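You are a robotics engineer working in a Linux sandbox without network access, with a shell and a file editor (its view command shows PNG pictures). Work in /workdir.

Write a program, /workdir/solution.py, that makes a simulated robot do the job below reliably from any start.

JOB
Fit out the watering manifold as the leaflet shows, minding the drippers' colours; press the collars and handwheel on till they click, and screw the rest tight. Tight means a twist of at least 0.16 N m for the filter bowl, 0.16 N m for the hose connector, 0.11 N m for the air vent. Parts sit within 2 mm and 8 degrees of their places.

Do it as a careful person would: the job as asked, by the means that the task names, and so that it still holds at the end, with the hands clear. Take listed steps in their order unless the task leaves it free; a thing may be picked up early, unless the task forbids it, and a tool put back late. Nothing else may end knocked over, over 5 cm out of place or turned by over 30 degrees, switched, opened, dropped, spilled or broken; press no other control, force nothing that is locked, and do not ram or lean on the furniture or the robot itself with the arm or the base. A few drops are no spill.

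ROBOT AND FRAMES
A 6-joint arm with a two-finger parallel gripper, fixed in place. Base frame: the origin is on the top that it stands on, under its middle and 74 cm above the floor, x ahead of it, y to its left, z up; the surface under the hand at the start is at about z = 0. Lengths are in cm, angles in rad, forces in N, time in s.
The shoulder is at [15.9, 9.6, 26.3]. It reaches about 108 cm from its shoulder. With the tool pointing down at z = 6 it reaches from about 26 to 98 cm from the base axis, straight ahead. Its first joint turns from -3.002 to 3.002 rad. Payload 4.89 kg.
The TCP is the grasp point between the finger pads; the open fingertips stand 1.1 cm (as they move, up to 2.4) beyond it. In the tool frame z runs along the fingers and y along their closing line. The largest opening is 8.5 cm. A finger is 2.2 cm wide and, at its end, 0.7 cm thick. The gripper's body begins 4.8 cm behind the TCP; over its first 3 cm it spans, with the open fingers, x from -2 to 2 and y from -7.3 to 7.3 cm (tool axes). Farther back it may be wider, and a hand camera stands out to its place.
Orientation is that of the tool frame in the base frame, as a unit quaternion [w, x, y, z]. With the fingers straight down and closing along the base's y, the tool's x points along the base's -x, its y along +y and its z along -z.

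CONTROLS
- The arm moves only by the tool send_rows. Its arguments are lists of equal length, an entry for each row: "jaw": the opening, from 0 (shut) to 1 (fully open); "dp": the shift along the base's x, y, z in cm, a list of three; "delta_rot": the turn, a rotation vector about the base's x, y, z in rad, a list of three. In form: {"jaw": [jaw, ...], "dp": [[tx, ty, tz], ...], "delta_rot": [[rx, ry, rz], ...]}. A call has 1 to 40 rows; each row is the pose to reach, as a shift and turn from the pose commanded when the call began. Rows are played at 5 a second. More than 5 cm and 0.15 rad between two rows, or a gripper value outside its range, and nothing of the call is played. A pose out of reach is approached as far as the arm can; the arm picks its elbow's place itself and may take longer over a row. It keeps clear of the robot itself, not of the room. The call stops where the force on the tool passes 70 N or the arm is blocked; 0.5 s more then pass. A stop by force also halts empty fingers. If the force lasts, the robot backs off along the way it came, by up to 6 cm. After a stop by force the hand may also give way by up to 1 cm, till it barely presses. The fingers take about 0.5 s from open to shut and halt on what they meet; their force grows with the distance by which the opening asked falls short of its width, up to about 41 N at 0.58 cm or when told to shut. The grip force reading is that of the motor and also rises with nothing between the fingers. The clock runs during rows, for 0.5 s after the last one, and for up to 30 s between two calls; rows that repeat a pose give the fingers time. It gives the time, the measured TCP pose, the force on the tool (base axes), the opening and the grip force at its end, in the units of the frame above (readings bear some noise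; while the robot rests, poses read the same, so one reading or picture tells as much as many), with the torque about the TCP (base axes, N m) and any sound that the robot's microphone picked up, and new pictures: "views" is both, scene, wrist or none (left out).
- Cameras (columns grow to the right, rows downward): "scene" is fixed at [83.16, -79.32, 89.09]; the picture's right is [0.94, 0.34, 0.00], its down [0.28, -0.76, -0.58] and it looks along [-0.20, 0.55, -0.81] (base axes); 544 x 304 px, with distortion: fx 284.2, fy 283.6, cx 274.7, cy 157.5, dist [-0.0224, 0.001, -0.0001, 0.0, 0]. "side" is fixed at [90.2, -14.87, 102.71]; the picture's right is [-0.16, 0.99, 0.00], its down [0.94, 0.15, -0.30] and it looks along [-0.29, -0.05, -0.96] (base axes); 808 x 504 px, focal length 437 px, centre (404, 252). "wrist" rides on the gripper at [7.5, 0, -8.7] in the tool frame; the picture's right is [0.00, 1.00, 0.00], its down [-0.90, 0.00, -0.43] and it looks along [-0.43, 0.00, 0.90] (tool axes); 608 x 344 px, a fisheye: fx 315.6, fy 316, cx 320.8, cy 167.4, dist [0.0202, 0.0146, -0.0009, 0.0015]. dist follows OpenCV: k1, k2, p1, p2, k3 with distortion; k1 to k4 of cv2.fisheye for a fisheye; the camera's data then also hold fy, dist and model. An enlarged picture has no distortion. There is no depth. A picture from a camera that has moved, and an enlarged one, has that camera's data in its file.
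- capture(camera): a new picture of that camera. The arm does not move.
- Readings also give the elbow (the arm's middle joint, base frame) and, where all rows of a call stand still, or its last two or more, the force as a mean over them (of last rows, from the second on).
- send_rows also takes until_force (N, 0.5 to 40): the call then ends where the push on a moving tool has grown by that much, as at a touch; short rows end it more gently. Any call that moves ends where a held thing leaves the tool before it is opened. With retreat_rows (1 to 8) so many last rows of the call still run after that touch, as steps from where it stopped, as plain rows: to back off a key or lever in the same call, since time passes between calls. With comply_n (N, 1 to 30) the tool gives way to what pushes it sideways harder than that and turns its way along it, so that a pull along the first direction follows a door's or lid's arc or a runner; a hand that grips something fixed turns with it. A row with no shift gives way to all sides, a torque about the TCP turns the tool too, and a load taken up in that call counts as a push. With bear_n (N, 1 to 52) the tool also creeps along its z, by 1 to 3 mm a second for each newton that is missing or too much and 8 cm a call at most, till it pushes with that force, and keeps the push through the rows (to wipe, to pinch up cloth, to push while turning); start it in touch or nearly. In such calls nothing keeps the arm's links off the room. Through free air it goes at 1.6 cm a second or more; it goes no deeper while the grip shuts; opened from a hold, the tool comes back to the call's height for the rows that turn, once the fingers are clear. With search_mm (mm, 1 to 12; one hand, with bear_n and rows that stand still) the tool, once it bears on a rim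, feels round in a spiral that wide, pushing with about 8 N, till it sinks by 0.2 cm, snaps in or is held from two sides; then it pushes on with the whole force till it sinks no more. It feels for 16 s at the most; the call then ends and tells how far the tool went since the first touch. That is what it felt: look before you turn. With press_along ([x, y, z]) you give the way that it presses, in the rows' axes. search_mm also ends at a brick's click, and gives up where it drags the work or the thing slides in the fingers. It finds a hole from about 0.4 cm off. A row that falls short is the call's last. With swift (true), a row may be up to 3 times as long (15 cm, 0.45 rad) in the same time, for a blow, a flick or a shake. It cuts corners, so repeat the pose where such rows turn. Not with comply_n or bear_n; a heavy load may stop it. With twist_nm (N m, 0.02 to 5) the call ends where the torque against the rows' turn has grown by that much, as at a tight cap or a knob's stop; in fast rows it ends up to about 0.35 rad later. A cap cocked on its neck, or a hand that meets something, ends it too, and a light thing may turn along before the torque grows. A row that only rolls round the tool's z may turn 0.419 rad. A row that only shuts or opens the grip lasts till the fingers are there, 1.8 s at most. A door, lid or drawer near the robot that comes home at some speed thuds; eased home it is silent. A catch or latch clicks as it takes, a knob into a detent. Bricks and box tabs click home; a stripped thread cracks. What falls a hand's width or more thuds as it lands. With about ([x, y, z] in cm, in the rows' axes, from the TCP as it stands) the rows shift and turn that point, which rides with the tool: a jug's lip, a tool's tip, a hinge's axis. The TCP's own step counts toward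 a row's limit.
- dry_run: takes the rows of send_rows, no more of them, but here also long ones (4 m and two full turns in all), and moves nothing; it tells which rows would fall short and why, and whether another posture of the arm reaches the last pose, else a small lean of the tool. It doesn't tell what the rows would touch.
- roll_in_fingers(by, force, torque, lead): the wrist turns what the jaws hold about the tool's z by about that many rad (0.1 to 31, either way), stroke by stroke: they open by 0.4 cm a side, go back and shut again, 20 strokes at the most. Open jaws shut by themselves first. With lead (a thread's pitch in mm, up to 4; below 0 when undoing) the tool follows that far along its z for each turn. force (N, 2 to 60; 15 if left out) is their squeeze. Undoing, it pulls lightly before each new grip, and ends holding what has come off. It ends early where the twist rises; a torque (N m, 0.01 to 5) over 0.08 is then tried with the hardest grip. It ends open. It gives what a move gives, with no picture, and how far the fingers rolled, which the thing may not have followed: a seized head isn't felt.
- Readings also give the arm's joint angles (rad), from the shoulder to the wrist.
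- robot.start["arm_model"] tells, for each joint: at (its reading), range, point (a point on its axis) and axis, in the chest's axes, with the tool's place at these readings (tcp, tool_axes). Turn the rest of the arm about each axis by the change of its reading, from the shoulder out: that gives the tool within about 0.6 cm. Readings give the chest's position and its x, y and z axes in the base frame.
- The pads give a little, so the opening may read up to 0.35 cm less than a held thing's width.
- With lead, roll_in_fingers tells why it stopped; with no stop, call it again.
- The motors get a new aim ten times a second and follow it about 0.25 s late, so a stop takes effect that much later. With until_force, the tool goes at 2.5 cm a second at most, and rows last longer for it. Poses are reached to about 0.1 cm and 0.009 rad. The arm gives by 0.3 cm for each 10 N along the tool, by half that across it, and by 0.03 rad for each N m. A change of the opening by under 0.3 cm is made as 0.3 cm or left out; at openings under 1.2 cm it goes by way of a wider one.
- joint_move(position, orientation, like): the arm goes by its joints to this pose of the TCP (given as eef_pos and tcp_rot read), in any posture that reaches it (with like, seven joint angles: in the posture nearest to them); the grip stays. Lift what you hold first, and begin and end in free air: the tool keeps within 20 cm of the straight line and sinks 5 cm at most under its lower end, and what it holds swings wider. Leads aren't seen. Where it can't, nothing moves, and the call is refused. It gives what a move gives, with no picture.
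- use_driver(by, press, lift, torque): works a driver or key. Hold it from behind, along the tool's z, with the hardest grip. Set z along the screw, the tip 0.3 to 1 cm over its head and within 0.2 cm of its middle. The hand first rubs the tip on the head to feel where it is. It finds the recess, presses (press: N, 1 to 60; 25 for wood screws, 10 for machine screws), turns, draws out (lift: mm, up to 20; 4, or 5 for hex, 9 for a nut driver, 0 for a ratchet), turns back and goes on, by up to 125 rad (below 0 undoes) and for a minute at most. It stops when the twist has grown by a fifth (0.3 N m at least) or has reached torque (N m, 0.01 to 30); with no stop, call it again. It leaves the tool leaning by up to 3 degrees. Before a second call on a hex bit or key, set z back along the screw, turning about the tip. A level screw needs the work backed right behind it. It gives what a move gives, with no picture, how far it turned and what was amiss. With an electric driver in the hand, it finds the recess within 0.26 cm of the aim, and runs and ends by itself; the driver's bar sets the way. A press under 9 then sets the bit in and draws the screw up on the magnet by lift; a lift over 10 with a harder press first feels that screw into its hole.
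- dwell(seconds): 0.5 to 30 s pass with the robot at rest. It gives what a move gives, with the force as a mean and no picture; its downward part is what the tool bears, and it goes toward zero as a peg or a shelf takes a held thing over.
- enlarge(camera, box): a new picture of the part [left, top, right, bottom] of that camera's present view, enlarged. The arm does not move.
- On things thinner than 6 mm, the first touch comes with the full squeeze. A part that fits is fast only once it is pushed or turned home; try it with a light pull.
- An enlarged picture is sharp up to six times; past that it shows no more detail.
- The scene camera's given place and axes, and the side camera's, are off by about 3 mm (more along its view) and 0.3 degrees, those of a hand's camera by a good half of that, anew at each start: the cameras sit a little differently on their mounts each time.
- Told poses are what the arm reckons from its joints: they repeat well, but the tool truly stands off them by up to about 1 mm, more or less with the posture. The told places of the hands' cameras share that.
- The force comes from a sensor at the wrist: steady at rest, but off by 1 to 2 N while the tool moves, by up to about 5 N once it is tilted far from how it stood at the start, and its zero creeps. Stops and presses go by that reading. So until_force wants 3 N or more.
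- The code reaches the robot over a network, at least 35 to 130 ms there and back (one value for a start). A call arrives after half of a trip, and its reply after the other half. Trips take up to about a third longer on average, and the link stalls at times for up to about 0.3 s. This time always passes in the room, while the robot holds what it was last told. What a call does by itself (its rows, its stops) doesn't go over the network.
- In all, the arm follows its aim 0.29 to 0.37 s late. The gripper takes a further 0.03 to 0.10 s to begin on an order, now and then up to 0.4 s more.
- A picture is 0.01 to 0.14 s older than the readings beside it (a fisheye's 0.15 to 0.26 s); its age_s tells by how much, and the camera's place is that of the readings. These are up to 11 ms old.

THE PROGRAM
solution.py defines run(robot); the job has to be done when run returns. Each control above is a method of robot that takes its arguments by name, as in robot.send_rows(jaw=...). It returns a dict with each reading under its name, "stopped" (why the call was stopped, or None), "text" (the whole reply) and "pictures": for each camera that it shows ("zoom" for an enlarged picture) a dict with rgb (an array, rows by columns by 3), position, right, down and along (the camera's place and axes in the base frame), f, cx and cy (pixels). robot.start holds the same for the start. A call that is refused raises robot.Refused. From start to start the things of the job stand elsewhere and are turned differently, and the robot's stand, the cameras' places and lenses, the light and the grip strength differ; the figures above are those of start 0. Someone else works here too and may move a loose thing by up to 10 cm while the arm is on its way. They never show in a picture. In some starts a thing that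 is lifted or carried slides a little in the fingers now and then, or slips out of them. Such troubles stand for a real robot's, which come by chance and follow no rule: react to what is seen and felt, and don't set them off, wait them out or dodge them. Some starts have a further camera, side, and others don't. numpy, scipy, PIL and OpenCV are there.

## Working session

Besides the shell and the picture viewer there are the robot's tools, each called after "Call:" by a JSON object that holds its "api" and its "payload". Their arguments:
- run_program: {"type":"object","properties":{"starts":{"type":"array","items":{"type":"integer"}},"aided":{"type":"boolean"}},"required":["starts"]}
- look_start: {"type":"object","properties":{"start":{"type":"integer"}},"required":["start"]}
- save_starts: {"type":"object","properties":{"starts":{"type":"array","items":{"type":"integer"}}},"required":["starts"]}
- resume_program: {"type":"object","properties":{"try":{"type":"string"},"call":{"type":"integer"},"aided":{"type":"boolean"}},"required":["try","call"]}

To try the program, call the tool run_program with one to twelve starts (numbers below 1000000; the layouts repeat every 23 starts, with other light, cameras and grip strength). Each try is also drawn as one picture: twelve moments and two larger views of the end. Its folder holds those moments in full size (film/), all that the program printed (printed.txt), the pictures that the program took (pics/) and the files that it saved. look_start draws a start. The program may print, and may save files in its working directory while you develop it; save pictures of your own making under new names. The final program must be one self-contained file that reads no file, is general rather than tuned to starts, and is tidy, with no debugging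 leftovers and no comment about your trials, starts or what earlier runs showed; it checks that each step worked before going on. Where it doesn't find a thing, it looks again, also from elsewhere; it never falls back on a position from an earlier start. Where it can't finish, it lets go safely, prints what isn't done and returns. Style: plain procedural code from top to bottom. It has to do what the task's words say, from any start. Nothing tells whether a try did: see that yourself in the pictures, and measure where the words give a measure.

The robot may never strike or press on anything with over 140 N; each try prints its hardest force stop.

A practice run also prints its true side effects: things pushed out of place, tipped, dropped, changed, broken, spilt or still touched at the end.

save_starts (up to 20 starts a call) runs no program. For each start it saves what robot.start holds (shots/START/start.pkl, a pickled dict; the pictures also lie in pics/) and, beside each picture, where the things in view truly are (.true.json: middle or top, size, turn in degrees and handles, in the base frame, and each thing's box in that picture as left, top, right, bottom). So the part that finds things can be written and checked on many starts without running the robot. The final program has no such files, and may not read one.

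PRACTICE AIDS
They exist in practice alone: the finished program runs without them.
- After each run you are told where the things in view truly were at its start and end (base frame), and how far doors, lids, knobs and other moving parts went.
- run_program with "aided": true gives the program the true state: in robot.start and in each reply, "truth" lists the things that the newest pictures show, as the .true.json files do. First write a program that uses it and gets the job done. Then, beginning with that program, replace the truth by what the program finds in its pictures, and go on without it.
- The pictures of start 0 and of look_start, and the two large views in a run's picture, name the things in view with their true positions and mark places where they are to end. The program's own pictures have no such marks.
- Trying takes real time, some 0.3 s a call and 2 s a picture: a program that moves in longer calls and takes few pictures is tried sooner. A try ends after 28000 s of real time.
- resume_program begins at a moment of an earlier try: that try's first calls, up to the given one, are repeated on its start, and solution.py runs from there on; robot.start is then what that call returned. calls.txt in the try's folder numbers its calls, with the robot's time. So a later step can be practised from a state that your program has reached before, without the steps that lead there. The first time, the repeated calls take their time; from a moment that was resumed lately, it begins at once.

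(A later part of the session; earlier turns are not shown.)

```bash
cd /workdir && cat runs/017_start11/printed.txt | head -200
```

```text
found [39.005  8.689 -0.   ] -0.711529489355823 [38.624 27.444  0.   ] 0.801552096694433
calibrated [39.021  8.807 -0.   ] -0.7114848569633402 [ 0.109 -0.026 -0.359 -0.001  0.     0.   ]
gripped yellow dripper [19.613 38.419  0.6  ] 1.24 [-0.33  0.08  0.64]
  seat [-0.053  0.102 -0.   ] 0.54 [-0.063  0.118 -0.   ] 0.27
  held [-0.035  0.     3.92 ] [-0.09   0.027  3.92 ] 0.56 [-0.132  0.026  3.988] 0.003 0.62
    down 48.6 [44.696 -0.546  4.35 ] F [-0.5  0.1 -0.2] M [-0.02, -0.06, 0.01] gap 1.24 42.4 q6 -2.274 {'stopped': "stopped in row 5: the force on the tool changed by as much as was asked; the commanded pose now lies on the row's line, as far along as the tool got", 'stopped in row 5': "the force on the tool changed by as much as was asked; the commanded pose now lies on the row's line, as far along as the tool got"}
gripped collar [ 4.994 39.071 -0.   ] 2.69 [-0.76 -0.28  0.7 ]
  seat [-0.047  0.061 -0.   ] 0.46 [-0.073  0.11  -0.   ] 0.33
  held [-0.03  0.    2.79] [-0.169  0.002  2.79 ] 0.67 [-0.176  0.001  2.784] -0.009 0.69
    down 80.8 [44.657 -0.516  3.78 ] F [-0.5  1.9 -2.3] M [-0.08, 0.08, -0.03] gap 2.69 41.8 q6 -2.276 {'stopped': "stopped in row 17: the force on the tool changed by as much as was asked; the commanded pose now lies on the row's line, as far along as the tool got", 'heard': 'snap', 'stopped in row 17': "the force on the tool changed by as much as was asked; the commanded pose now lies on the row's line, as far along as the tool got"}
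    bear 10 82.7 [44.659 -0.511  3.76 ] F [-2.32  5.29  9.72] M [-0.05, 0.17, 0.0] gap 2.69 41.9 q6 -2.278 {}
    bear 20 84.6 [44.667 -0.52   3.76 ] F [-4.66  5.85 18.2 ] M [0.06, 0.03, -0.03] gap 2.69 41.7 q6 -2.279 {}
    bear 30 86.5 [44.678 -0.54   3.73 ] F [-7.18  5.5  28.68] M [0.06, 0.16, -0.03] gap 2.69 41.8 q6 -2.279 {}
    bear 40 88.4 [44.698 -0.608  3.32 ] F [-9.74  3.58 34.58] M [0.1, 0.21, -0.02] gap 2.64 41.4 q6 -2.279 {}
    bear 50 89.4 [44.698 -0.67   2.99 ] F [-9.88  2.68 35.45] M [-0.08, -0.05, -0.02] gap 2.64 42.3 q6 -2.281 {'stopped': 'stopped in row 3: the force on the tool passed its limit at 107 N (the readings are from after the stop); the commanded pose is now the measured one', 'stops so far': '1, the hardest at 107 N', 'stopped in row 3': 'the force on the tool passed its limit at 107 N (the readings are from after the stop); the commanded pose is now the measured one'}
    unload 90.5 [44.712 -0.663  3.98 ] F [-0.5  0.6 -0.9] M [-0.08, -0.09, 0.01] gap 2.64 41.7 q6 -2.281 {'heard': 'pop', 'stops so far': '1, the hardest at 107 N'}
gripped hose connector [51.588 -5.571  0.   ] 2.75 [-1.72  0.25  1.08]
  seat [-0.039 -0.006 -0.   ] 0.52 [-0.05   0.015 -0.   ] 0.69
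  held [ 0.029 -0.     2.86 ] [0.016 0.013 2.86 ] 0.59 [0.06  0.014 2.795] -0.0 0.75
    down 115.1 [33.615 18.685  4.4  ] F [-1.   0.1 -0.5] M [-0.05, -0.1, 0.02] gap 2.75 41.2 q6 -2.253 {'stopped': "stopped in row 6: the force on the tool changed by as much as was asked; the commanded pose now lies on the row's line, as far along as the tool got", 'stops so far': '1, the hardest at 107 N', 'stopped in row 6': "the force on the tool changed by as much as was asked; the commanded pose now lies on the row's line, as far along as the tool got"}
    roll 187.5 [33.597 18.649  3.68 ] F [-0.74  1.29  0.61] M [-0.15, -0.13, 0.01] gap 4.17 0.1 q6 -0.15 {'stopped': 'the twist at the wrist rose to the torque asked for', 'stops so far': '1, the hardest at 107 N', 'fingers rolled': 18.658, 'strokes': 8}
time_s: 187.5
eef_pos: [33.61, 18.64, 6.54]
tcp_rot: [0.001, -0.164, 0.986, 0.0]
wrist_force: [-0.8, 1.2, 0.6]
mean force: [-0.74, 1.29, 0.61]
moment: [-0.15, -0.13, 0.01]
finger_gap: 4.17
gripper_force: 0.1
joint angles: [0.18, 0.195, 0.0, 2.63, 2.827, 1.571, -0.15]
elbow: [13.99, 2.19, 68.01]
chest position: [-0.01, 0.01, 26.3]
chest axes: [[1.0, 0.0, 0.0], [0.0, 1.0, 0.0], [0.0, 0.0, 1.0]]
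stops so far: 1, the hardest at 107 N
fingers rolled: 18.658
strokes: 8
stopped: the twist at the wrist rose to the torque asked for
    roll 199.9 [33.547 18.62   3.7  ] F [-0.14  0.03 -0.01] M [0.02, 0.02, -0.01] gap 4.17 0.1 q6 -0.075 {'stopped': 'the twist at the wrist rose to the torque asked for', 'stops so far': '1, the hardest at 107 N', 'fingers rolled': 0.0, 'strokes': 2}
time_s: 199.9
eef_pos: [33.56, 18.61, 6.56]
tcp_rot: [0.001, -0.127, 0.992, 0.0]
wrist_force: [0.1, -0.1, -0.1]
mean force: [-0.14, 0.03, -0.01]
moment: [0.02, 0.02, -0.01]
finger_gap: 4.17
gripper_force: 0.1
joint angles: [0.18, 0.194, 0.0, 2.63, 2.827, 1.571, -0.075]
elbow: [13.99, 2.19, 68.01]
chest position: [-0.01, 0.01, 26.3]
chest axes: [[1.0, 0.0, 0.0], [0.0, 1.0, 0.0], [0.0, 0.0, 1.0]]
stops so far: 1, the hardest at 107 N
fingers rolled: 0.0
strokes: 2
stopped: the twist at the wrist rose to the torque asked for
    roll 211.9 [33.493 18.604  3.71 ] F [-0.85  0.66  0.1 ] M [-0.11, -0.13, 0.01] gap 4.17 0.0 q6 -0.04 {'stopped': 'the twist at the wrist rose to the torque asked for', 'stops so far': '1, the hardest at 107 N', 'fingers rolled': 0.0, 'strokes': 2}
time_s: 211.9
eef_pos: [33.51, 18.6, 6.57]
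tcp_rot: [0.0, -0.11, 0.994, -0.001]
wrist_force: [-0.9, 0.9, 0.2]
mean force: [-0.85, 0.66, 0.1]
moment: [-0.11, -0.13, 0.01]
finger_gap: 4.17
gripper_force: 0.0
joint angles: [0.18, 0.194, 0.0, 2.632, 2.826, 1.573, -0.04]
elbow: [13.9, 2.11, 67.99]
chest position: [-0.01, 0.01, 26.3]
chest axes: [[1.0, 0.0, 0.0], [0.0, 1.0, 0.0], [0.0, 0.0, 1.0]]
stops so far: 1, the hardest at 107 N
fingers rolled: 0.0
strokes: 2
stopped: the twist at the wrist rose to the torque asked for
gripped air vent [61.551 -2.756  0.   ] 2.48 [-0.83  0.4   1.12]
  seat [-0.114  0.034 -0.   ] 0.45 [-0.097  0.022 -0.   ] 0.71
  held [-0.011  0.     3.18 ] [-0.048  0.047  3.18 ] 0.31 [0.081 0.046 3.041] 0.003 0.53
    down 237.5 [49.519  4.957  4.38 ] F [ 0.4  0.1 -2.5] M [0.01, -0.14, 0.0] gap 2.48 41.7 q6 -0.271 {'stopped': "stopped in row 5: the force on the tool changed by as much as was asked; the commanded pose now lies on the row's line, as far along as the tool got", 'stops so far': '1, the hardest at 107 N', 'stopped in row 5': "the force on the tool changed by as much as was asked; the commanded pose now lies on the row's line, as far along as the tool got"}
    roll 301.4 [49.418  4.875  3.94 ] F [-1.22  0.14  0.34] M [-0.01, -0.16, 0.0] gap 3.6 0.1 q6 2.686 {'stops so far': '1, the hardest at 107 N', 'fingers rolled': 18.675, 'strokes': 7}
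time_s: 301.4
eef_pos: [49.43, 4.91, 7.12]
tcp_rot: [-0.003, 0.992, 0.125, 0.004]
wrist_force: [-1.3, 0.1, 0.5]
mean force: [-1.22, 0.14, 0.34]
moment: [-0.01, -0.16, 0.0]
finger_gap: 3.6
gripper_force: 0.1
joint angles: [-0.204, 0.337, 0.0, 2.347, 2.69, 1.562, 2.686]
elbow: [19.89, -2.21, 66.4]
chest position: [-0.01, 0.01, 26.3]
chest axes: [[1.0, 0.0, 0.0], [0.0, 1.0, 0.0], [0.0, 0.0, 1.0]]
stops so far: 1, the hardest at 107 N
fingers rolled: 18.675
strokes: 7
    roll 325.7 [49.474  4.883  3.81 ] F [-1.12  0.27 -0.36] M [-0.05, -0.17, 0.0] gap 3.64 0.0 q6 1.607 {'stopped': 'the twist at the wrist rose to the torque asked for', 'stops so far': '1, the hardest at 107 N', 'fingers rolled': 2.234, 'strokes': 3}
time_s: 325.7
eef_pos: [49.4, 4.91, 6.99]
tcp_rot: [0.0, 0.787, 0.616, 0.008]
wrist_force: [-1.1, 0.3, -0.4]
mean force: [-1.12, 0.27, -0.36]
moment: [-0.05, -0.17, 0.0]
finger_gap: 3.64
gripper_force: 0.0
joint angles: [-0.206, 0.34, 0.0, 2.353, 2.704, 1.559, 1.607]
elbow: [20.0, -2.19, 66.41]
chest position: [-0.01, 0.01, 26.3]
chest axes: [[1.0, 0.0, 0.0], [0.0, 1.0, 0.0], [0.0, 0.0, 1.0]]
stops so far: 1, the hardest at 107 N
fingers rolled: 2.234
strokes: 3
stopped: the twist at the wrist rose to the torque asked for
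    roll 337.6 [49.477  4.877  3.82 ] F [-0.61 -0.16 -0.11] M [0.03, -0.1, 0.0] gap 3.76 0.1 q6 1.632 {'stopped': 'the twist at the wrist rose to the torque asked for', 'stops so far': '1, the hardest at 107 N', 'fingers rolled': 0.017, 'strokes': 2}
time_s: 337.6
eef_pos: [49.4, 4.91, 7.0]
tcp_rot: [0.001, 0.795, 0.607, 0.008]
wrist_force: [-0.6, -0.3, -0.1]
mean force: [-0.61, -0.16, -0.11]
moment: [0.03, -0.1, 0.0]
finger_gap: 3.76
gripper_force: 0.1
joint angles: [-0.206, 0.34, 0.0, 2.351, 2.702, 1.56, 1.632]
elbow: [20.0, -2.19, 66.41]
chest position: [-0.01, 0.01, 26.3]
chest axes: [[1.0, 0.0, 0.0], [0.0, 1.0, 0.0], [0.0, 0.0, 1.0]]
stops so far: 1, the hardest at 107 N
fingers rolled: 0.017
strokes: 2
stopped: the twist at the wrist rose to the torque asked for
gripped handwheel [ 43.44  -20.289   0.   ] 3.55 [-1.52  0.59  0.14]
  seat [-0.113 -0.078 -0.   ] 0.36 [-0.128 -0.118 -0.   ] 0.35
  held [-0.046 -0.     3.3  ] [-0.117  0.072  3.3  ] 0.37 [-0.047  0.062  3.138] -0.008 0.61
    down 364.0 [38.071 14.769  4.89 ] F [-0.7 -0.2 -1.2] M [-0.11, -0.11, 0.01] gap 3.55 41.1 q6 1.538 {'stopped': "stopped in row 6: the force on the tool changed by as much as was asked; the commanded pose now lies on the row's line, as far along as the tool got", 'stops so far': '1, the hardest at 107 N', 'stopped in row 6': "the force on the tool changed by as much as was asked; the commanded pose now lies on the row's line, as far along as the tool got"}
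    bear 10 365.9 [38.005 14.693  4.   ] F [-2.58 -1.35  5.3 ] M [0.07, -0.11, 0.03] gap 3.55 41.8 q6 1.532 {'heard': 'snap', 'stops so far': '1, the hardest at 107 N'}
    bear 20 367.8 [38.01  14.679  4.   ] F [-6.04 -4.81 17.83] M [-0.03, -0.08, 0.03] gap 3.55 42.0 q6 1.534 {'stops so far': '1, the hardest at 107 N'}
    bear 30 369.8 [38.02  14.689  4.   ] F [-8.48 -4.51 28.53] M [-0.07, -0.04, 0.05] gap 3.55 41.2 q6 1.536 {'stops so far': '1, the hardest at 107 N'}
    bear 40 371.6 [38.011 14.68   3.99 ] F [-9.98 -4.14 38.98] M [-0.1, 0.16, 0.05] gap 3.55 42.1 q6 1.536 {'stops so far': '1, the hardest at 107 N'}
    bear 50 373.6 [38.011 14.72   3.36 ] F [-10.5   -3.75  42.89] M [-0.11, 0.14, 0.04] gap 3.55 40.7 q6 1.538 {'stops so far': '1, the hardest at 107 N'}
    unload 374.7 [38.001 14.719  3.36 ] F [-1.9 -0.2  4.2] M [-0.06, -0.09, 0.03] gap 3.55 41.4 q6 1.536 {'stops so far': '1, the hardest at 107 N'}
gripped filter seal [ 32.212 -15.326   0.   ] 3.43 [-0.5   0.52  0.46]
  seat [-0.123 -0.097 -0.   ] 0.37 [-0.181 -0.178  0.   ] 0.5
  held [0.   0.   2.48] [ 0.144 -0.211  2.48 ] 0.13 [ 0.094 -0.223  2.552] -0.006 0.13
    down 403.6 [43.735 10.086  4.658] F [-0.7  0.4  1.3] M [-0.07, -0.11, 0.0] gap 3.4 0.0 q6 1.667 {'stopped': "stopped in row 11: the force on the tool changed by as much as was asked; the commanded pose now lies on the row's line, as far along as the tool got", 'stops so far': '1, the hardest at 107 N', 'stopped in row 11': "the force on the tool changed by as much as was asked; the commanded pose now lies on the row's line, as far along as the tool got"}
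gripped filter screen [57.994  8.734  0.   ] 2.24 [-0.74 -0.14  0.58]
  seat [-0.143 -0.084 -0.   ] 0.49 [-0.117 -0.108  0.   ] 0.43
  held [-0.   -0.    5.61] [-0.051  0.028  5.61 ] 0.38 [0.013 0.035 5.489] -0.001 0.72
    down 427.8 [43.801 10.148  5.4  ] F [-1.2 -0.3  0.3] M [0.02, -0.19, -0.01] gap 2.24 41.4 q6 0.628 {'stopped': "stopped in row 9: the force on the tool changed by as much as was asked; the commanded pose now lies on the row's line, as far along as the tool got", 'stops so far': '1, the hardest at 107 N', 'stopped in row 9': "the force on the tool changed by as much as was asked; the commanded pose now lies on the row's line, as far along as the tool got"}
gripped filter bowl [66.857  2.621  0.   ] 4.76 [-0.58  0.57  0.38]
  seat [-0.178 -0.074 -0.   ] 0.54 [-0.176 -0.104 -0.   ] 0.44
  held [ 0.031 -0.     6.35 ] [ 0.024 -0.025  6.35 ] 0.7 [ 0.064 -0.016  6.235] 0.001 0.71
    down 456.7 [43.676 10.087  4.25 ] F [-1.3 -0.9  0.9] M [0.08, -0.02, 0.01] gap 4.76 41.7 q6 0.623 {'stopped': "stopped in row 24: the force on the tool changed by as much as was asked; the commanded pose now lies on the row's line, as far along as the tool got", 'stops so far': '1, the hardest at 107 N', 'stopped in row 24': "the force on the tool changed by as much as was asked; the commanded pose now lies on the row's line, as far along as the tool got"}
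    roll 522.1 [43.72  10.055  3.67 ] F [-0.57  0.88  0.4 ] M [-0.14, -0.08, 0.0] gap 7.04 0.1 q6 2.726 {'stops so far': '1, the hardest at 107 N', 'fingers rolled': 17.802, 'strokes': 7}
time_s: 522.1
eef_pos: [43.74, 10.12, 10.02]
tcp_rot: [0.007, 0.986, 0.168, -0.004]
wrist_force: [-0.6, 1.0, 0.3]
mean force: [-0.57, 0.88, 0.4]
moment: [-0.14, -0.08, 0.0]
finger_gap: 7.04
gripper_force: 0.1
joint angles: [-0.079, 0.173, 0.0, 2.443, 2.611, 1.585, 2.726]
elbow: [13.3, 0.11, 68.19]
chest position: [-0.01, 0.01, 26.3]
chest axes: [[1.0, 0.0, 0.0], [0.0, 1.0, 0.0], [0.0, 0.0, 1.0]]
stops so far: 1, the hardest at 107 N
fingers rolled: 17.802
strokes: 7
    roll 545.5 [43.59  10.007  3.722] F [-1.33  0.61  0.02] M [-0.08, -0.22, 0.01] gap 7.04 0.0 q6 -0.506 {'stopped': 'the twist at the wrist rose to the torque asked for', 'stops so far': '1, the hardest at 107 N', 'fingers rolled': 0.663, 'strokes': 2}
time_s: 545.5
eef_pos: [43.66, 10.13, 10.07]
tcp_rot: [-0.006, -0.213, 0.977, -0.006]
wrist_force: [-1.5, 0.6, 0.0]
mean force: [-1.33, 0.61, 0.02]
moment: [-0.08, -0.22, 0.01]
finger_gap: 7.04
gripper_force: 0.0
joint angles: [-0.079, 0.169, 0.0, 2.443, 2.606, 1.587, -0.506]
elbow: [13.21, 0.11, 68.21]
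chest position: [-0.01, 0.01, 26.3]
chest axes: [[1.0, 0.0, 0.0], [0.0, 1.0, 0.0], [0.0, 0.0, 1.0]]
stops so far: 1, the hardest at 107 N
fingers rolled: 0.663
strokes: 2
stopped: the twist at the wrist rose to the torque asked for
    roll 557.7 [43.598 10.008  3.772] F [-1.31  0.51  0.13] M [-0.08, -0.18, -0.01] gap 7.04 0.1 q6 -0.478 {'stopped': 'the twist at the wrist rose to the torque asked for', 'stops so far': '1, the hardest at 107 N', 'fingers rolled': 0.0, 'strokes': 2}
time_s: 557.7
eef_pos: [43.67, 10.13, 10.12]
tcp_rot: [-0.006, -0.199, 0.98, -0.006]
wrist_force: [-1.3, 0.6, 0.1]
mean force: [-1.31, 0.51, 0.13]
moment: [-0.08, -0.18, -0.01]
finger_gap: 7.04
gripper_force: 0.1
joint angles: [-0.079, 0.168, 0.0, 2.443, 2.604, 1.585, -0.478]
elbow: [13.1, 0.1, 68.2]
chest position: [-0.01, 0.01, 26.3]
chest axes: [[1.0, 0.0, 0.0], [0.0, 1.0, 0.0], [0.0, 0.0, 1.0]]
stops so far: 1, the hardest at 107 N
fingers rolled: 0.0
strokes: 2
stopped: the twist at the wrist rose to the torque asked for
```

```bash
cd /workdir && cat src/a_head.py && cat src/e_job.py
```

```text
"""Fit out the watering manifold in the order that its leaflet shows.

Lengths are in cm, angles in rad, forces in N. A pose is a pair (rotation matrix, origin). Every
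part is a solid of revolution, which is found by its colour and then measured by fitting its
outline to the edges in a picture of the hand's camera.
"""
from types import SimpleNamespace as Record

import cv2
import numpy as np

np.set_printoptions(precision=3, suppress=True, linewidth=200)  #dbg
UP = np.array([0.0, 0.0, 1.0])
LEVEL = np.eye(3)

# ---------------------------------------------------------------------------------------------
# The kit

# Profiles as (radius, height) from the foot upward: the outside, then the bore.
SHAPES = {
    'dripper': ([(.45, 0), (.45, 1.0), (.85, 1.0), (.85, 1.27), (.62, 1.3), (.62, 2.92), (.46, 3.12),
                 (.24, 3.12), (.24, 3.52), (.34, 3.61), (.2, 4.22)], []),
    'collar': ([(1.41, 0), (1.41, 1.6)], [(1.1, 0), (1.1, 1.3), (.69, 1.3), (.69, 1.6)]),
    'hose connector': ([(1.39, 0), (1.39, 1.6), (.79, 1.7), (.79, 2.4), (.65, 2.42), (.65, 2.74),
                        (.79, 2.8), (.6, 4.0)], []),
    'air vent': ([(1.24, 0), (1.24, 2.4), (1.0, 2.8), (.4, 2.9), (.4, 3.3)], []),
    'handwheel': ([(1.09, 0), (1.09, 1.4), (1.78, 1.4), (1.78, 2.3), (1.58, 2.5)], []),
    'filter seal': ([(1.88, 0), (1.88, .8)], [(1.24, 0), (1.24, .68), (1.36, .8)]),
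    'filter screen': ([(1.19, 0), (1.19, .8), (1.15, .8), (1.15, 4.2), (1.19, 4.2), (1.19, 5.0)],
                      [(.74, 0), (.74, 4.88)]),
    'filter bowl': ([(2.57, 0), (2.57, 1.6), (2.38, 1.62), (2.38, 7.3), (2.0, 7.75)], []),
    'port': ([(1.04, 3.4), (1.04, 4.42), (.94, 4.58)], [(.5, 3.4), (.5, 4.48), (.61, 4.58)]),
    'inlet': ([(1.3, 3.0), (1.3, 3.7), (.9, 3.7), (.83, 5.0)], []),
    'valve': ([(1.29, 3.0), (1.29, 3.98), (1.21, 4.08), (.4, 4.1), (.4, 5.16), (.3, 5.26)], []),
    'head': ([(2.61, 3.0), (2.61, 3.45), (2.0, 3.5), (2.0, 4.65), (1.18, 4.7), (1.18, 5.25), (.7, 5.35),
              (.7, 6.6), (.55, 6.77)], []),
    'vent stub': ([(1.0, 3.3), (1.0, 3.75), (.62, 3.78), (.53, 4.85)], []),
}
# The corners of each profile that show as an edge.
RIMS = {
    'dripper': [2, 3, 4, 5, 6, 9, 10], 'collar': [0, 1, 2, 5], 'hose connector': [0, 1, 2, 6, 7],
    'air vent': [0, 1, 2, 3, 4], 'handwheel': [0, 2, 3, 4], 'filter seal': [0, 1, 2, 3, 4],
    'filter screen': [0, 1, 4, 5, 7], 'filter bowl': [0, 1, 2], 'port': [1, 2, 4], 'inlet': [1, 3],
    'valve': [1, 4, 5], 'head': [1, 2, 3, 4, 5, 6, 7, 8], 'vent stub': [1, 3],
}

# The manifold's frame: x runs along its ports from MINT to OLIVE, y away from the labels.
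PORTS = [(-10.5 + 4.2 * k, -3.4) for k in range(6)]
INLET, VALVE, HEAD, VENT = (-10.5, 4.0), (-4.6, 4.0), (2.8, 4.22), (10.5, 4.01)
FITTINGS = [('port', at) for at in PORTS] + [('inlet', INLET), ('valve', VALVE), ('head', HEAD),
                                             ('vent stub', VENT)]
BOARD = (13.45, 7.35, 1.1)                 # half length, half width and height of its base
LEAFLET = (21.0, 29.7, 0.52, 0.8)          # half width, length, lean and height of the lower edge

RACK = (0.6, 1.6, 3.4)                     # height of a dripper's foot and of the top, radius around a hole

# For each kind of part: its shape, how many there are, and its colour against the table's wood
# (hue in degrees, how far the hue may be off, strength, least and greatest brightness).
KINDS = {
    'blue dripper': ('dripper', 2, (231, 30, 45, -150, 20)),
    'yellow dripper': ('dripper', 2, (84, 22, 45, -90, 40)),
    'red dripper': ('dripper', 2, (3, 15, 50, -150, 20)),
    'collar': ('collar', 6, (240, 180, 0, -400, -28)),
    'hose connector': ('hose connector', 1, (75, 30, 25, -120, 60)),
    'air vent': ('air vent', 1, (238, 45, 7, -12, 90)),
    'handwheel': ('handwheel', 1, (153, 35, 22, -120, 60)),
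    'filter seal': ('filter seal', 1, (26, 17, 26, -110, 40)),
    'filter screen': ('filter screen', 1, (238, 45, 6, -36, 90)),
    'filter bowl': ('filter bowl', 1, (226, 35, 13, -40, 90)),
}
DRIPPER_COLOURS = ['blue', 'yellow', 'red', 'red', 'blue', 'yellow']       # from MINT to OLIVE

# How each shape is held: the height of the middle of the grip, how far the fingertips reach below
# that, and the width there.
GRIPS = {
    'dripper': (2.2, .72, 1.24), 'collar': (1.0, .55, 2.82), 'hose connector': (1.0, .55, 2.78),
    'air vent': (1.6, .8, 2.48), 'handwheel': (1.85, .85, 3.56), 'filter seal': (.5, .28, 3.76),
    'filter screen': (4.2, 1.0, 2.38), 'filter bowl': (5.4, 1.2, 4.76),
}
# For each shape: the height of its foot when it is home, and the height of what it has to pass over.
SEATS = {
    'dripper': (3.58, 4.6), 'collar': (3.56, 7.8), 'hose connector': (3.7, 5.0), 'air vent': (3.75, 4.9),
    'handwheel': (4.08, 5.3), 'filter seal': (4.65, 6.8), 'filter screen': (5.25, 6.8), 'filter bowl': (3.5, 10.3),
}
TIGHT = {'hose connector': 0.16, 'air vent': 0.11, 'filter bowl': 0.16}      # N m
STEPS = ([(f'{colour} dripper', port) for colour, port in zip(DRIPPER_COLOURS, PORTS)]
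         + [('collar', port) for port in PORTS]
         + [('hose connector', INLET), ('air vent', VENT), ('handwheel', VALVE), ('filter seal', HEAD),
            ('filter screen', HEAD), ('filter bowl', HEAD)])

# ---------------------------------------------------------------------------------------------
# The robot, with all joints at zero

JOINT_POINTS = np.array([[6, 0, 26.3], [6, 13.8, 26.3], [6, .7, 68.8], [6, .7, 108], [6, 13.4, 108], [16, 23.4, 108]])
JOINT_AXES = np.array([[0, 0, 1], [0, 1, 0], [0, 1, 0], [0, -1, 0], [-1, 0, 0], [0, 1, 0]], float)
JOINT_LIMITS = np.array([[-2.9, -1.6, 0.4, -1.11, -2.9, -2.95], [2.9, 1.9, 2.74, 4.7, 2.9, 2.95]])
TOOL_AT_ZERO = (np.array([[-1, 0, 0], [0, 0, 1], [0, 1, 0]], float), np.array([16, 37.6, 108]))
CAMERA_AT = np.array([7.48, 0.09, -8.77])
FULL_OPENING = 8.5


class Setback(Exception):
    """A step did not go as intended; the text says what was seen or felt."""


# ---------------------------------------------------------------------------------------------
# Getting to know the table

def yaw_of(pose):
    return np.arctan2(pose[0][1, 0], pose[0][0, 0])


def fixed_views(job):
    return [make_view(job.robot.capture(camera=name)['pictures'][name])
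            for name in ('scene', 'side') if name in job.robot.start['pictures']]


def find_manifold(job):
    """Find the manifold and the leaflet behind it, from the fixed cameras and then from above."""
    views = [make_view(picture) for name, picture in job.robot.start['pictures'].items() if name != 'wrist']
    found = [spot_manifold(view, (45, 0), 60) + (view,) for view in views]
    pose, quality, view = max(found, key=lambda f: f[1])
    guesses = [pose[1]] * (quality > 0.3) + [(60 * np.cos(a), 60 * np.sin(a), 0) for a in (0, -0.6, 0.6, -1.2, 1.2)]
    for k, guess in enumerate(guesses):
        heading = yaw_of(pose) + np.pi / 2 if k == 0 and quality > 0.3 else np.arctan2(guess[1], guess[0])
        view = look_at(job, guess + 6 * yawed(heading)[:, 0], 50, heading, wrists=(1,))
        seen, fitness = spot_manifold(view, guess, 30)
        if fitness > 0.35:
            job.manifold = seen
            job.leaflet, fitness = spot_leaflet(view, seen)
            print('found', seen[1], yaw_of(seen), job.leaflet[1], fitness)
            return
    raise Setback('the manifold is nowhere to be seen')


def calibrate_camera(job):
    """Measure the manifold from all sides, which also tells how the camera sits on the hand."""
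    views, yaw = [], yaw_of(job.manifold)
    for x, side in ((-4, 0.1), (-3, 1.1), (3, 2.0), (4, 3.0)):
        views.append(look_at(job, to_world(job.manifold, (x, 0, 4)), 24, yaw + side))
    job.manifold, change = calibrate(views, fit_manifold(views[1], job.manifold)[0], manifold_model())
    job.mount = job.mount + change
    print('calibrated', job.manifold[1], yaw_of(job.manifold), job.mount)


def take_stock(job, view, middle, span):
    """Bring the list of loose parts up to date with what a view shows. Gives the parts seen."""
    hidden = large_obstacles(job) + [block(job.manifold, (-BOARD[0], -BOARD[1], 0), BOARD[:2] + (5,))]
    hidden += [pillar(compose(job.manifold, pose), radius_of(shape), height_of(shape)) for shape, pose in job.fitted]
    wood, seen = wood_tone(view), []
    for part in sorted((p for kind in KINDS for p in spot(view, kind, middle, span, hidden, wood)), key=lambda p: -p.merit):
        if not any(np.linalg.norm(part.pose[1] - other.pose[1]) < 2.2 for other in seen):
            seen.append(part)
    for old in job.loose:
        twins = [new for new in seen if np.linalg.norm(new.pose[1] - old.pose[1]) < 2.2]
        if twins and (twins[0].distance > old.distance + 8 or (twins[0].kind != old.kind and twins[0].merit < old.merit - 0.1)):
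            seen[[new is twins[0] for new in seen].index(True)] = old
        old.replaced = bool(twins)
        if not twins and in_sight(view, old.pose[1][None])[0] and np.abs(old.pose[1] - middle)[:2].max() < span:
            old.merit -= 0.2
    known = sorted(seen + [old for old in job.loose if not old.replaced], key=lambda p: -p.merit)
    job.loose = [p for kind in KINDS for p in [p for p in known if p.kind == kind][:job.wanted[kind] + 1]]
    for part in seen:
        if part.pose[1][2] == RACK[0] and all(np.linalg.norm(part.pose[1][:2] - hole) > 1.5 for hole in job.rack):
            job.rack.append(part.pose[1][:2])
        job.spots.append(part.pose[1][:2])
    return seen


def count_loose(job, kind):
    return sum(part.kind == kind for part in job.loose)


def survey(job, kinds):
    """Look the table over, from ever more places, until all the wanted parts of these kinds are known."""
    for x, y in ((26, 0), (-30, 2), (-30, -10), (-36, 16), (28, 14), (26, -14), (0, -16), (-45, 0), (0, 6), (42, 0)):
        if all(count_loose(job, kind) >= job.wanted[kind] for kind in kinds):
            return
        point = to_world(job.manifold, (x, y, 0))
        try:
            take_stock(job, look_at(job, point, 42), point, 36)
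        except Setback as setback:
            print('survey', x, y, setback)  #dbg
            continue


# ---------------------------------------------------------------------------------------------
# Taking a part

def grasps(part):
    """Ways to take a standing part: the hand's rotations, its TCP's places, and its tilts."""
    height, depth, width = GRIPS[part.shape]
    grip = to_world(part.pose, height * UP)
    headings, tilts = heading_grid((0, .2, -.2, .35, -.35, .5, -.5, .65, -.65, -.8))
    aside = np.clip(-1.2 * np.sin(tilts), -0.6, 0.6) * (depth < 0.6)
    floor = RACK[1] + 0.3 if part.pose[1][2] > 0.3 else 0
    depths = np.minimum(depth, (grip[2] - floor - 0.2 - (1.1 - np.abs(aside)) * np.abs(np.sin(tilts))) / np.cos(tilts))
    rotations = hand_rotations(headings, tilts)
    return rotations, grip - spun(rotations, np.c_[aside, 0 * aside, tip_length(width) - depths]), tilts


def approach(job, part, wrists):
    """Bring the open hand over a part. Gives the pose in which to take it."""
    rotations, points, tilts = grasps(part)
    back = height_of(part.shape) - GRIPS[part.shape][0] + 3.5
    stops = points[:, None] - rotations[:, None, :, 2] * np.array([back, back / 2, 0])[:, None]
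    costs = np.where(tilts == 0, 0, 6 + 3 * np.abs(tilts))
    set_opening(job, GRIPS[part.shape][2] + 1.8)
    index = go_best(job, rotations, stops, costs, hand_balls(job.opening), obstacles(job, but=part), 0.05, wrists)
    return rotations[index], points[index]


def find_again(job, part):
    """Look closely at the place of a part. Gives the part as it is now, or None if it is gone."""
    view = look(job)
    part.distance = np.inf
    seen = [p for p in take_stock(job, view, part.pose[1], 14) if p is not part and p.kind == part.kind]
    seen = [p for p in seen if np.linalg.norm(p.pose[1] - part.pose[1]) < 2.2]
    job.loose = [p for p in job.loose if p is not part]
    return seen[0] if seen else None


def grip(job, part, pose):
    """Go down round a part, close the fingers and lift it a little."""
    back = pose[0][:, 2] * (pose[0][:, 2] @ (pose[1] - job.hand[1]))
    settle(job, (pose[0], pose[1] - back), 0.06)
    reply = shift(job, pose[1] - job.hand[1], 0.5, until_force=6)
    if reply['stopped'] and np.linalg.norm(pose[1] - job.hand[1]) > 0.3:
        shift(job, -back)
        raise Setback(f'the fingers have met something beside the {part.kind}')
    settle(job, pose, 0.06)
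    width = GRIPS[part.shape][2]
    set_opening(job, width - 0.35 if part.shape == 'filter seal' else 0)
    print('gripped', part.kind, part.pose[1], job.gap, job.force)  #dbg
    job.loose = [p for p in job.loose if p is not part]
    if not width - 0.5 < job.gap < width + 0.15:
        set_opening(job, width + 1.8)
        shift(job, -back)
        raise Setback(f'the fingers have not closed on the {part.kind}')
    centred = part.pose[1] - job.hand[0][:, 1] * to_local(job.hand, part.pose[1])[1]
    job.held = Record(kind=part.kind, shape=part.shape, pose=relative(job.hand, (part.pose[0], centred)))
    shift(job, 2.2 * UP, 0.8)
    check_hold(job)


def seat_options(job, shape, at, in_hand):
    """Ways to hold a part upright over its seat and on it: the hand's rotations and two points each."""
    headings = np.linspace(-np.pi, np.pi, 24, endpoint=False) + yaw_of(job.manifold)
    axis = in_hand[0][:, 2]
    rotations = hand_rotations(headings, np.arctan2(-axis[0], -axis[2]))
    feet = to_world(job.manifold, [at + (SEATS[shape][1] + 1.3,), at + (SEATS[shape][0],)])
    return rotations, feet - (rotations @ in_hand[1])[:, None]


def upright_grip(shape):
    height, depth, width = GRIPS[shape]
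    return np.diag([-1.0, 1, -1]), UP * (tip_length(width) - depth + height)


def postures_for(job, shape, at):
    """The postures of the wrist in which a part can be fitted."""
    rotations, stops = seat_options(job, shape, at, upright_grip(shape))
    balls, blocks = hand_balls(GRIPS[shape][2] + 0.8), obstacles(job)
    return [wrist for wrist in (1, -1) if ranked(job, rotations, stops, np.zeros(24), balls, blocks, 0, [wrist])]


def fetch(job, kind, at):
    """Take a part of this kind so that it hangs upright under the hand."""
    for _ in range(6):
        survey(job, [kind] * (count_loose(job, kind) == 0))
        parts = sorted((p for p in job.loose if p.kind == kind), key=lambda p: -p.merit)[:job.wanted[kind]]
        if not parts:
            raise Setback(f'no {kind} is to be seen')
        part = min(parts, key=lambda p: abs(np.linalg.norm(p.pose[1]) - 50))
        pose = approach(job, part, postures_for(job, part.shape, at))
        seen = find_again(job, part)
        if seen is None or np.linalg.norm(seen.pose[1] - part.pose[1]) > 0.8:
            continue
        grip(job, seen, (pose[0], pose[1] + seen.pose[1] - part.pose[1]))
        if lean_of(job.held.pose) > np.pi - 0.1:
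            return
        set_down(job, at)
    raise Setback(f'the {kind} cannot be taken upright')


def set_down(job, at):
    raise NotImplementedError


# ---------------------------------------------------------------------------------------------
# Fitting a part

def held_pose(job):
    return compose(job.hand, job.held.pose)


def measure(job, at):
    """Measure, in one picture, the held part and the seat below it. Gives the seat's place."""
    held = job.held
    view = look(job)
    model = manifold_model(job.fitted)
    model.screens = [(held.shape, relative(job.manifold, held_pose(job)))]
    manifold, quality = fit(view, job.manifold, model, (.3, .3, 0, 0, 0, .005), pivot=at + (0,))
    middle = to_world(held_pose(job), 0.2 * height_of(held.shape) * UP)
    close = look_closely(job, view, middle, 2.5 + radius_of(held.shape))
    fine, fineq = fit(close, manifold, model, (.1, .1, 0, 0, 0, 0), (5, 3, 2), pivot=at + (0,))
    centre = GRIPS[held.shape][0] * UP
    model = make_model([(held.shape, standing((0, 0)))])
    start = job.hand[0] @ np.diag([-1.0, 1, -1]), held_pose(job)[1]
    pose = slide(close, start, model, (.3, .2, 0, 0, 0, 0))
    pose, q1 = fit(close, pose, model, (.3, .1, 0, 0, 0, 0), (5, 3, 2, 2), centre)
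    free, q2 = fit(close, pose, model, (.3, .1, .3, 0, .1, 0), (5, 3, 2, 2), centre)
    print('  seat', to_world(manifold, at + (0,)) - to_world(job.manifold, at + (0,)), round(quality, 2), to_world(fine, at + (0,)) - to_world(job.manifold, at + (0,)), round(fineq, 2))  #dbg
    print('  held', held.pose[1], to_local(job.hand, pose[1]), round(q1, 2), to_local(job.hand, free[1]), turn_vector(start[0].T @ free[0])[1].round(3), round(q2, 2))  #dbg
    held.pose = relative(job.hand, pose)
    return to_world(manifold, at + (0,))


def line_up(job, at):
    """Carry the held part to its seat and hold it upright just above that."""
    shape = job.held.shape
    rotations, stops = seat_options(job, shape, at, job.held.pose)
    balls = hand_balls(GRIPS[shape][2] + 0.8)
    index = go_best(job, rotations, stops, np.zeros(len(stops)), balls, obstacles(job), 0, [np.sign(job.joints[4])])
    seat = measure(job, at)
    rotation = rotations[index]
    settle(job, (rotation, seat + (SEATS[shape][1] + 0.4) * UP - rotation @ job.held.pose[1]))
    return seat


def foot_height(job):
    return held_pose(job)[1][2]


def tell(job, tag, reply):  #dbg
    extra = {k: v for k, v in reply.items() if k not in ('text', 'pictures', 'time_s', 'eef_pos', 'tcp_rot', 'wrist_force', 'moment', 'finger_gap', 'gripper_force', 'joint angles', 'elbow', 'chest position', 'chest axes', 'truth', 'mean force', "joints allow a turn about the tool's z of") and v is not None}  #dbg
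    print('   ', tag, reply['time_s'], held_pose(job)[1] if job.held else job.hand[1], 'F', job.force, 'M', reply['moment'], 'gap', job.gap, reply['gripper_force'], 'q6', job.joints[5], extra)  #dbg


def let_go(job):
    shape = job.held.shape
    job.held = None
    set_opening(job, GRIPS[shape][2] + 0.8)
    shift(job, (height_of(shape) + 4) * UP)


def fit_part(job, kind, at):
    shape = KINDS[kind][0]
    fetch(job, kind, at)
    seat = line_up(job, at)
    tell(job, 'down', shift(job, (SEATS[shape][0] - 0.3 - foot_height(job)) * UP, 0.3, until_force=6))
    if shape in ('collar', 'handwheel'):
        for force in (10, 20, 30, 40, 50):
            reply = send(job, np.zeros((6, 3)), bear_n=force)
            tell(job, f'bear {force}', reply)
            if 'click' in reply['text']:
                break
        tell(job, 'unload', shift(job, 0.03 * job.force[2] * UP))
    if shape in TIGHT:
        for _ in range(3):
            reply = note(job, job.robot.roll_in_fingers(by=20, force=20, torque=1.4 * TIGHT[shape], lead=2))
            tell(job, 'roll', reply)
            print(reply['text'])
    let_go(job)
    view = look(job)
    look_closely(job, view, seat + 5 * UP, 4)
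    job.fitted.append((shape, standing(at, SEATS[shape][0])))
    job.wanted[kind] -= 1


def new_job(robot):
    job = Record(robot=robot, opening=FULL_OPENING, mount=np.zeros(6), manifold=None, leaflet=None, rack=[], loose=[],
                 fitted=[], lost=[], spots=[], held=None, wanted={kind: KINDS[kind][1] for kind in KINDS})
    note(job, robot.start)
    return job


def run(robot):
    job = new_job(robot)
    find_manifold(job)
    calibrate_camera(job)
    survey(job, KINDS)
    for kind, at in [STEPS[5], STEPS[11]] + STEPS[12:]:
        for attempt in range(3):
            try:
                fit_part(job, kind, at)
                break
            except Setback as setback:
                print('SETBACK', setback)
```

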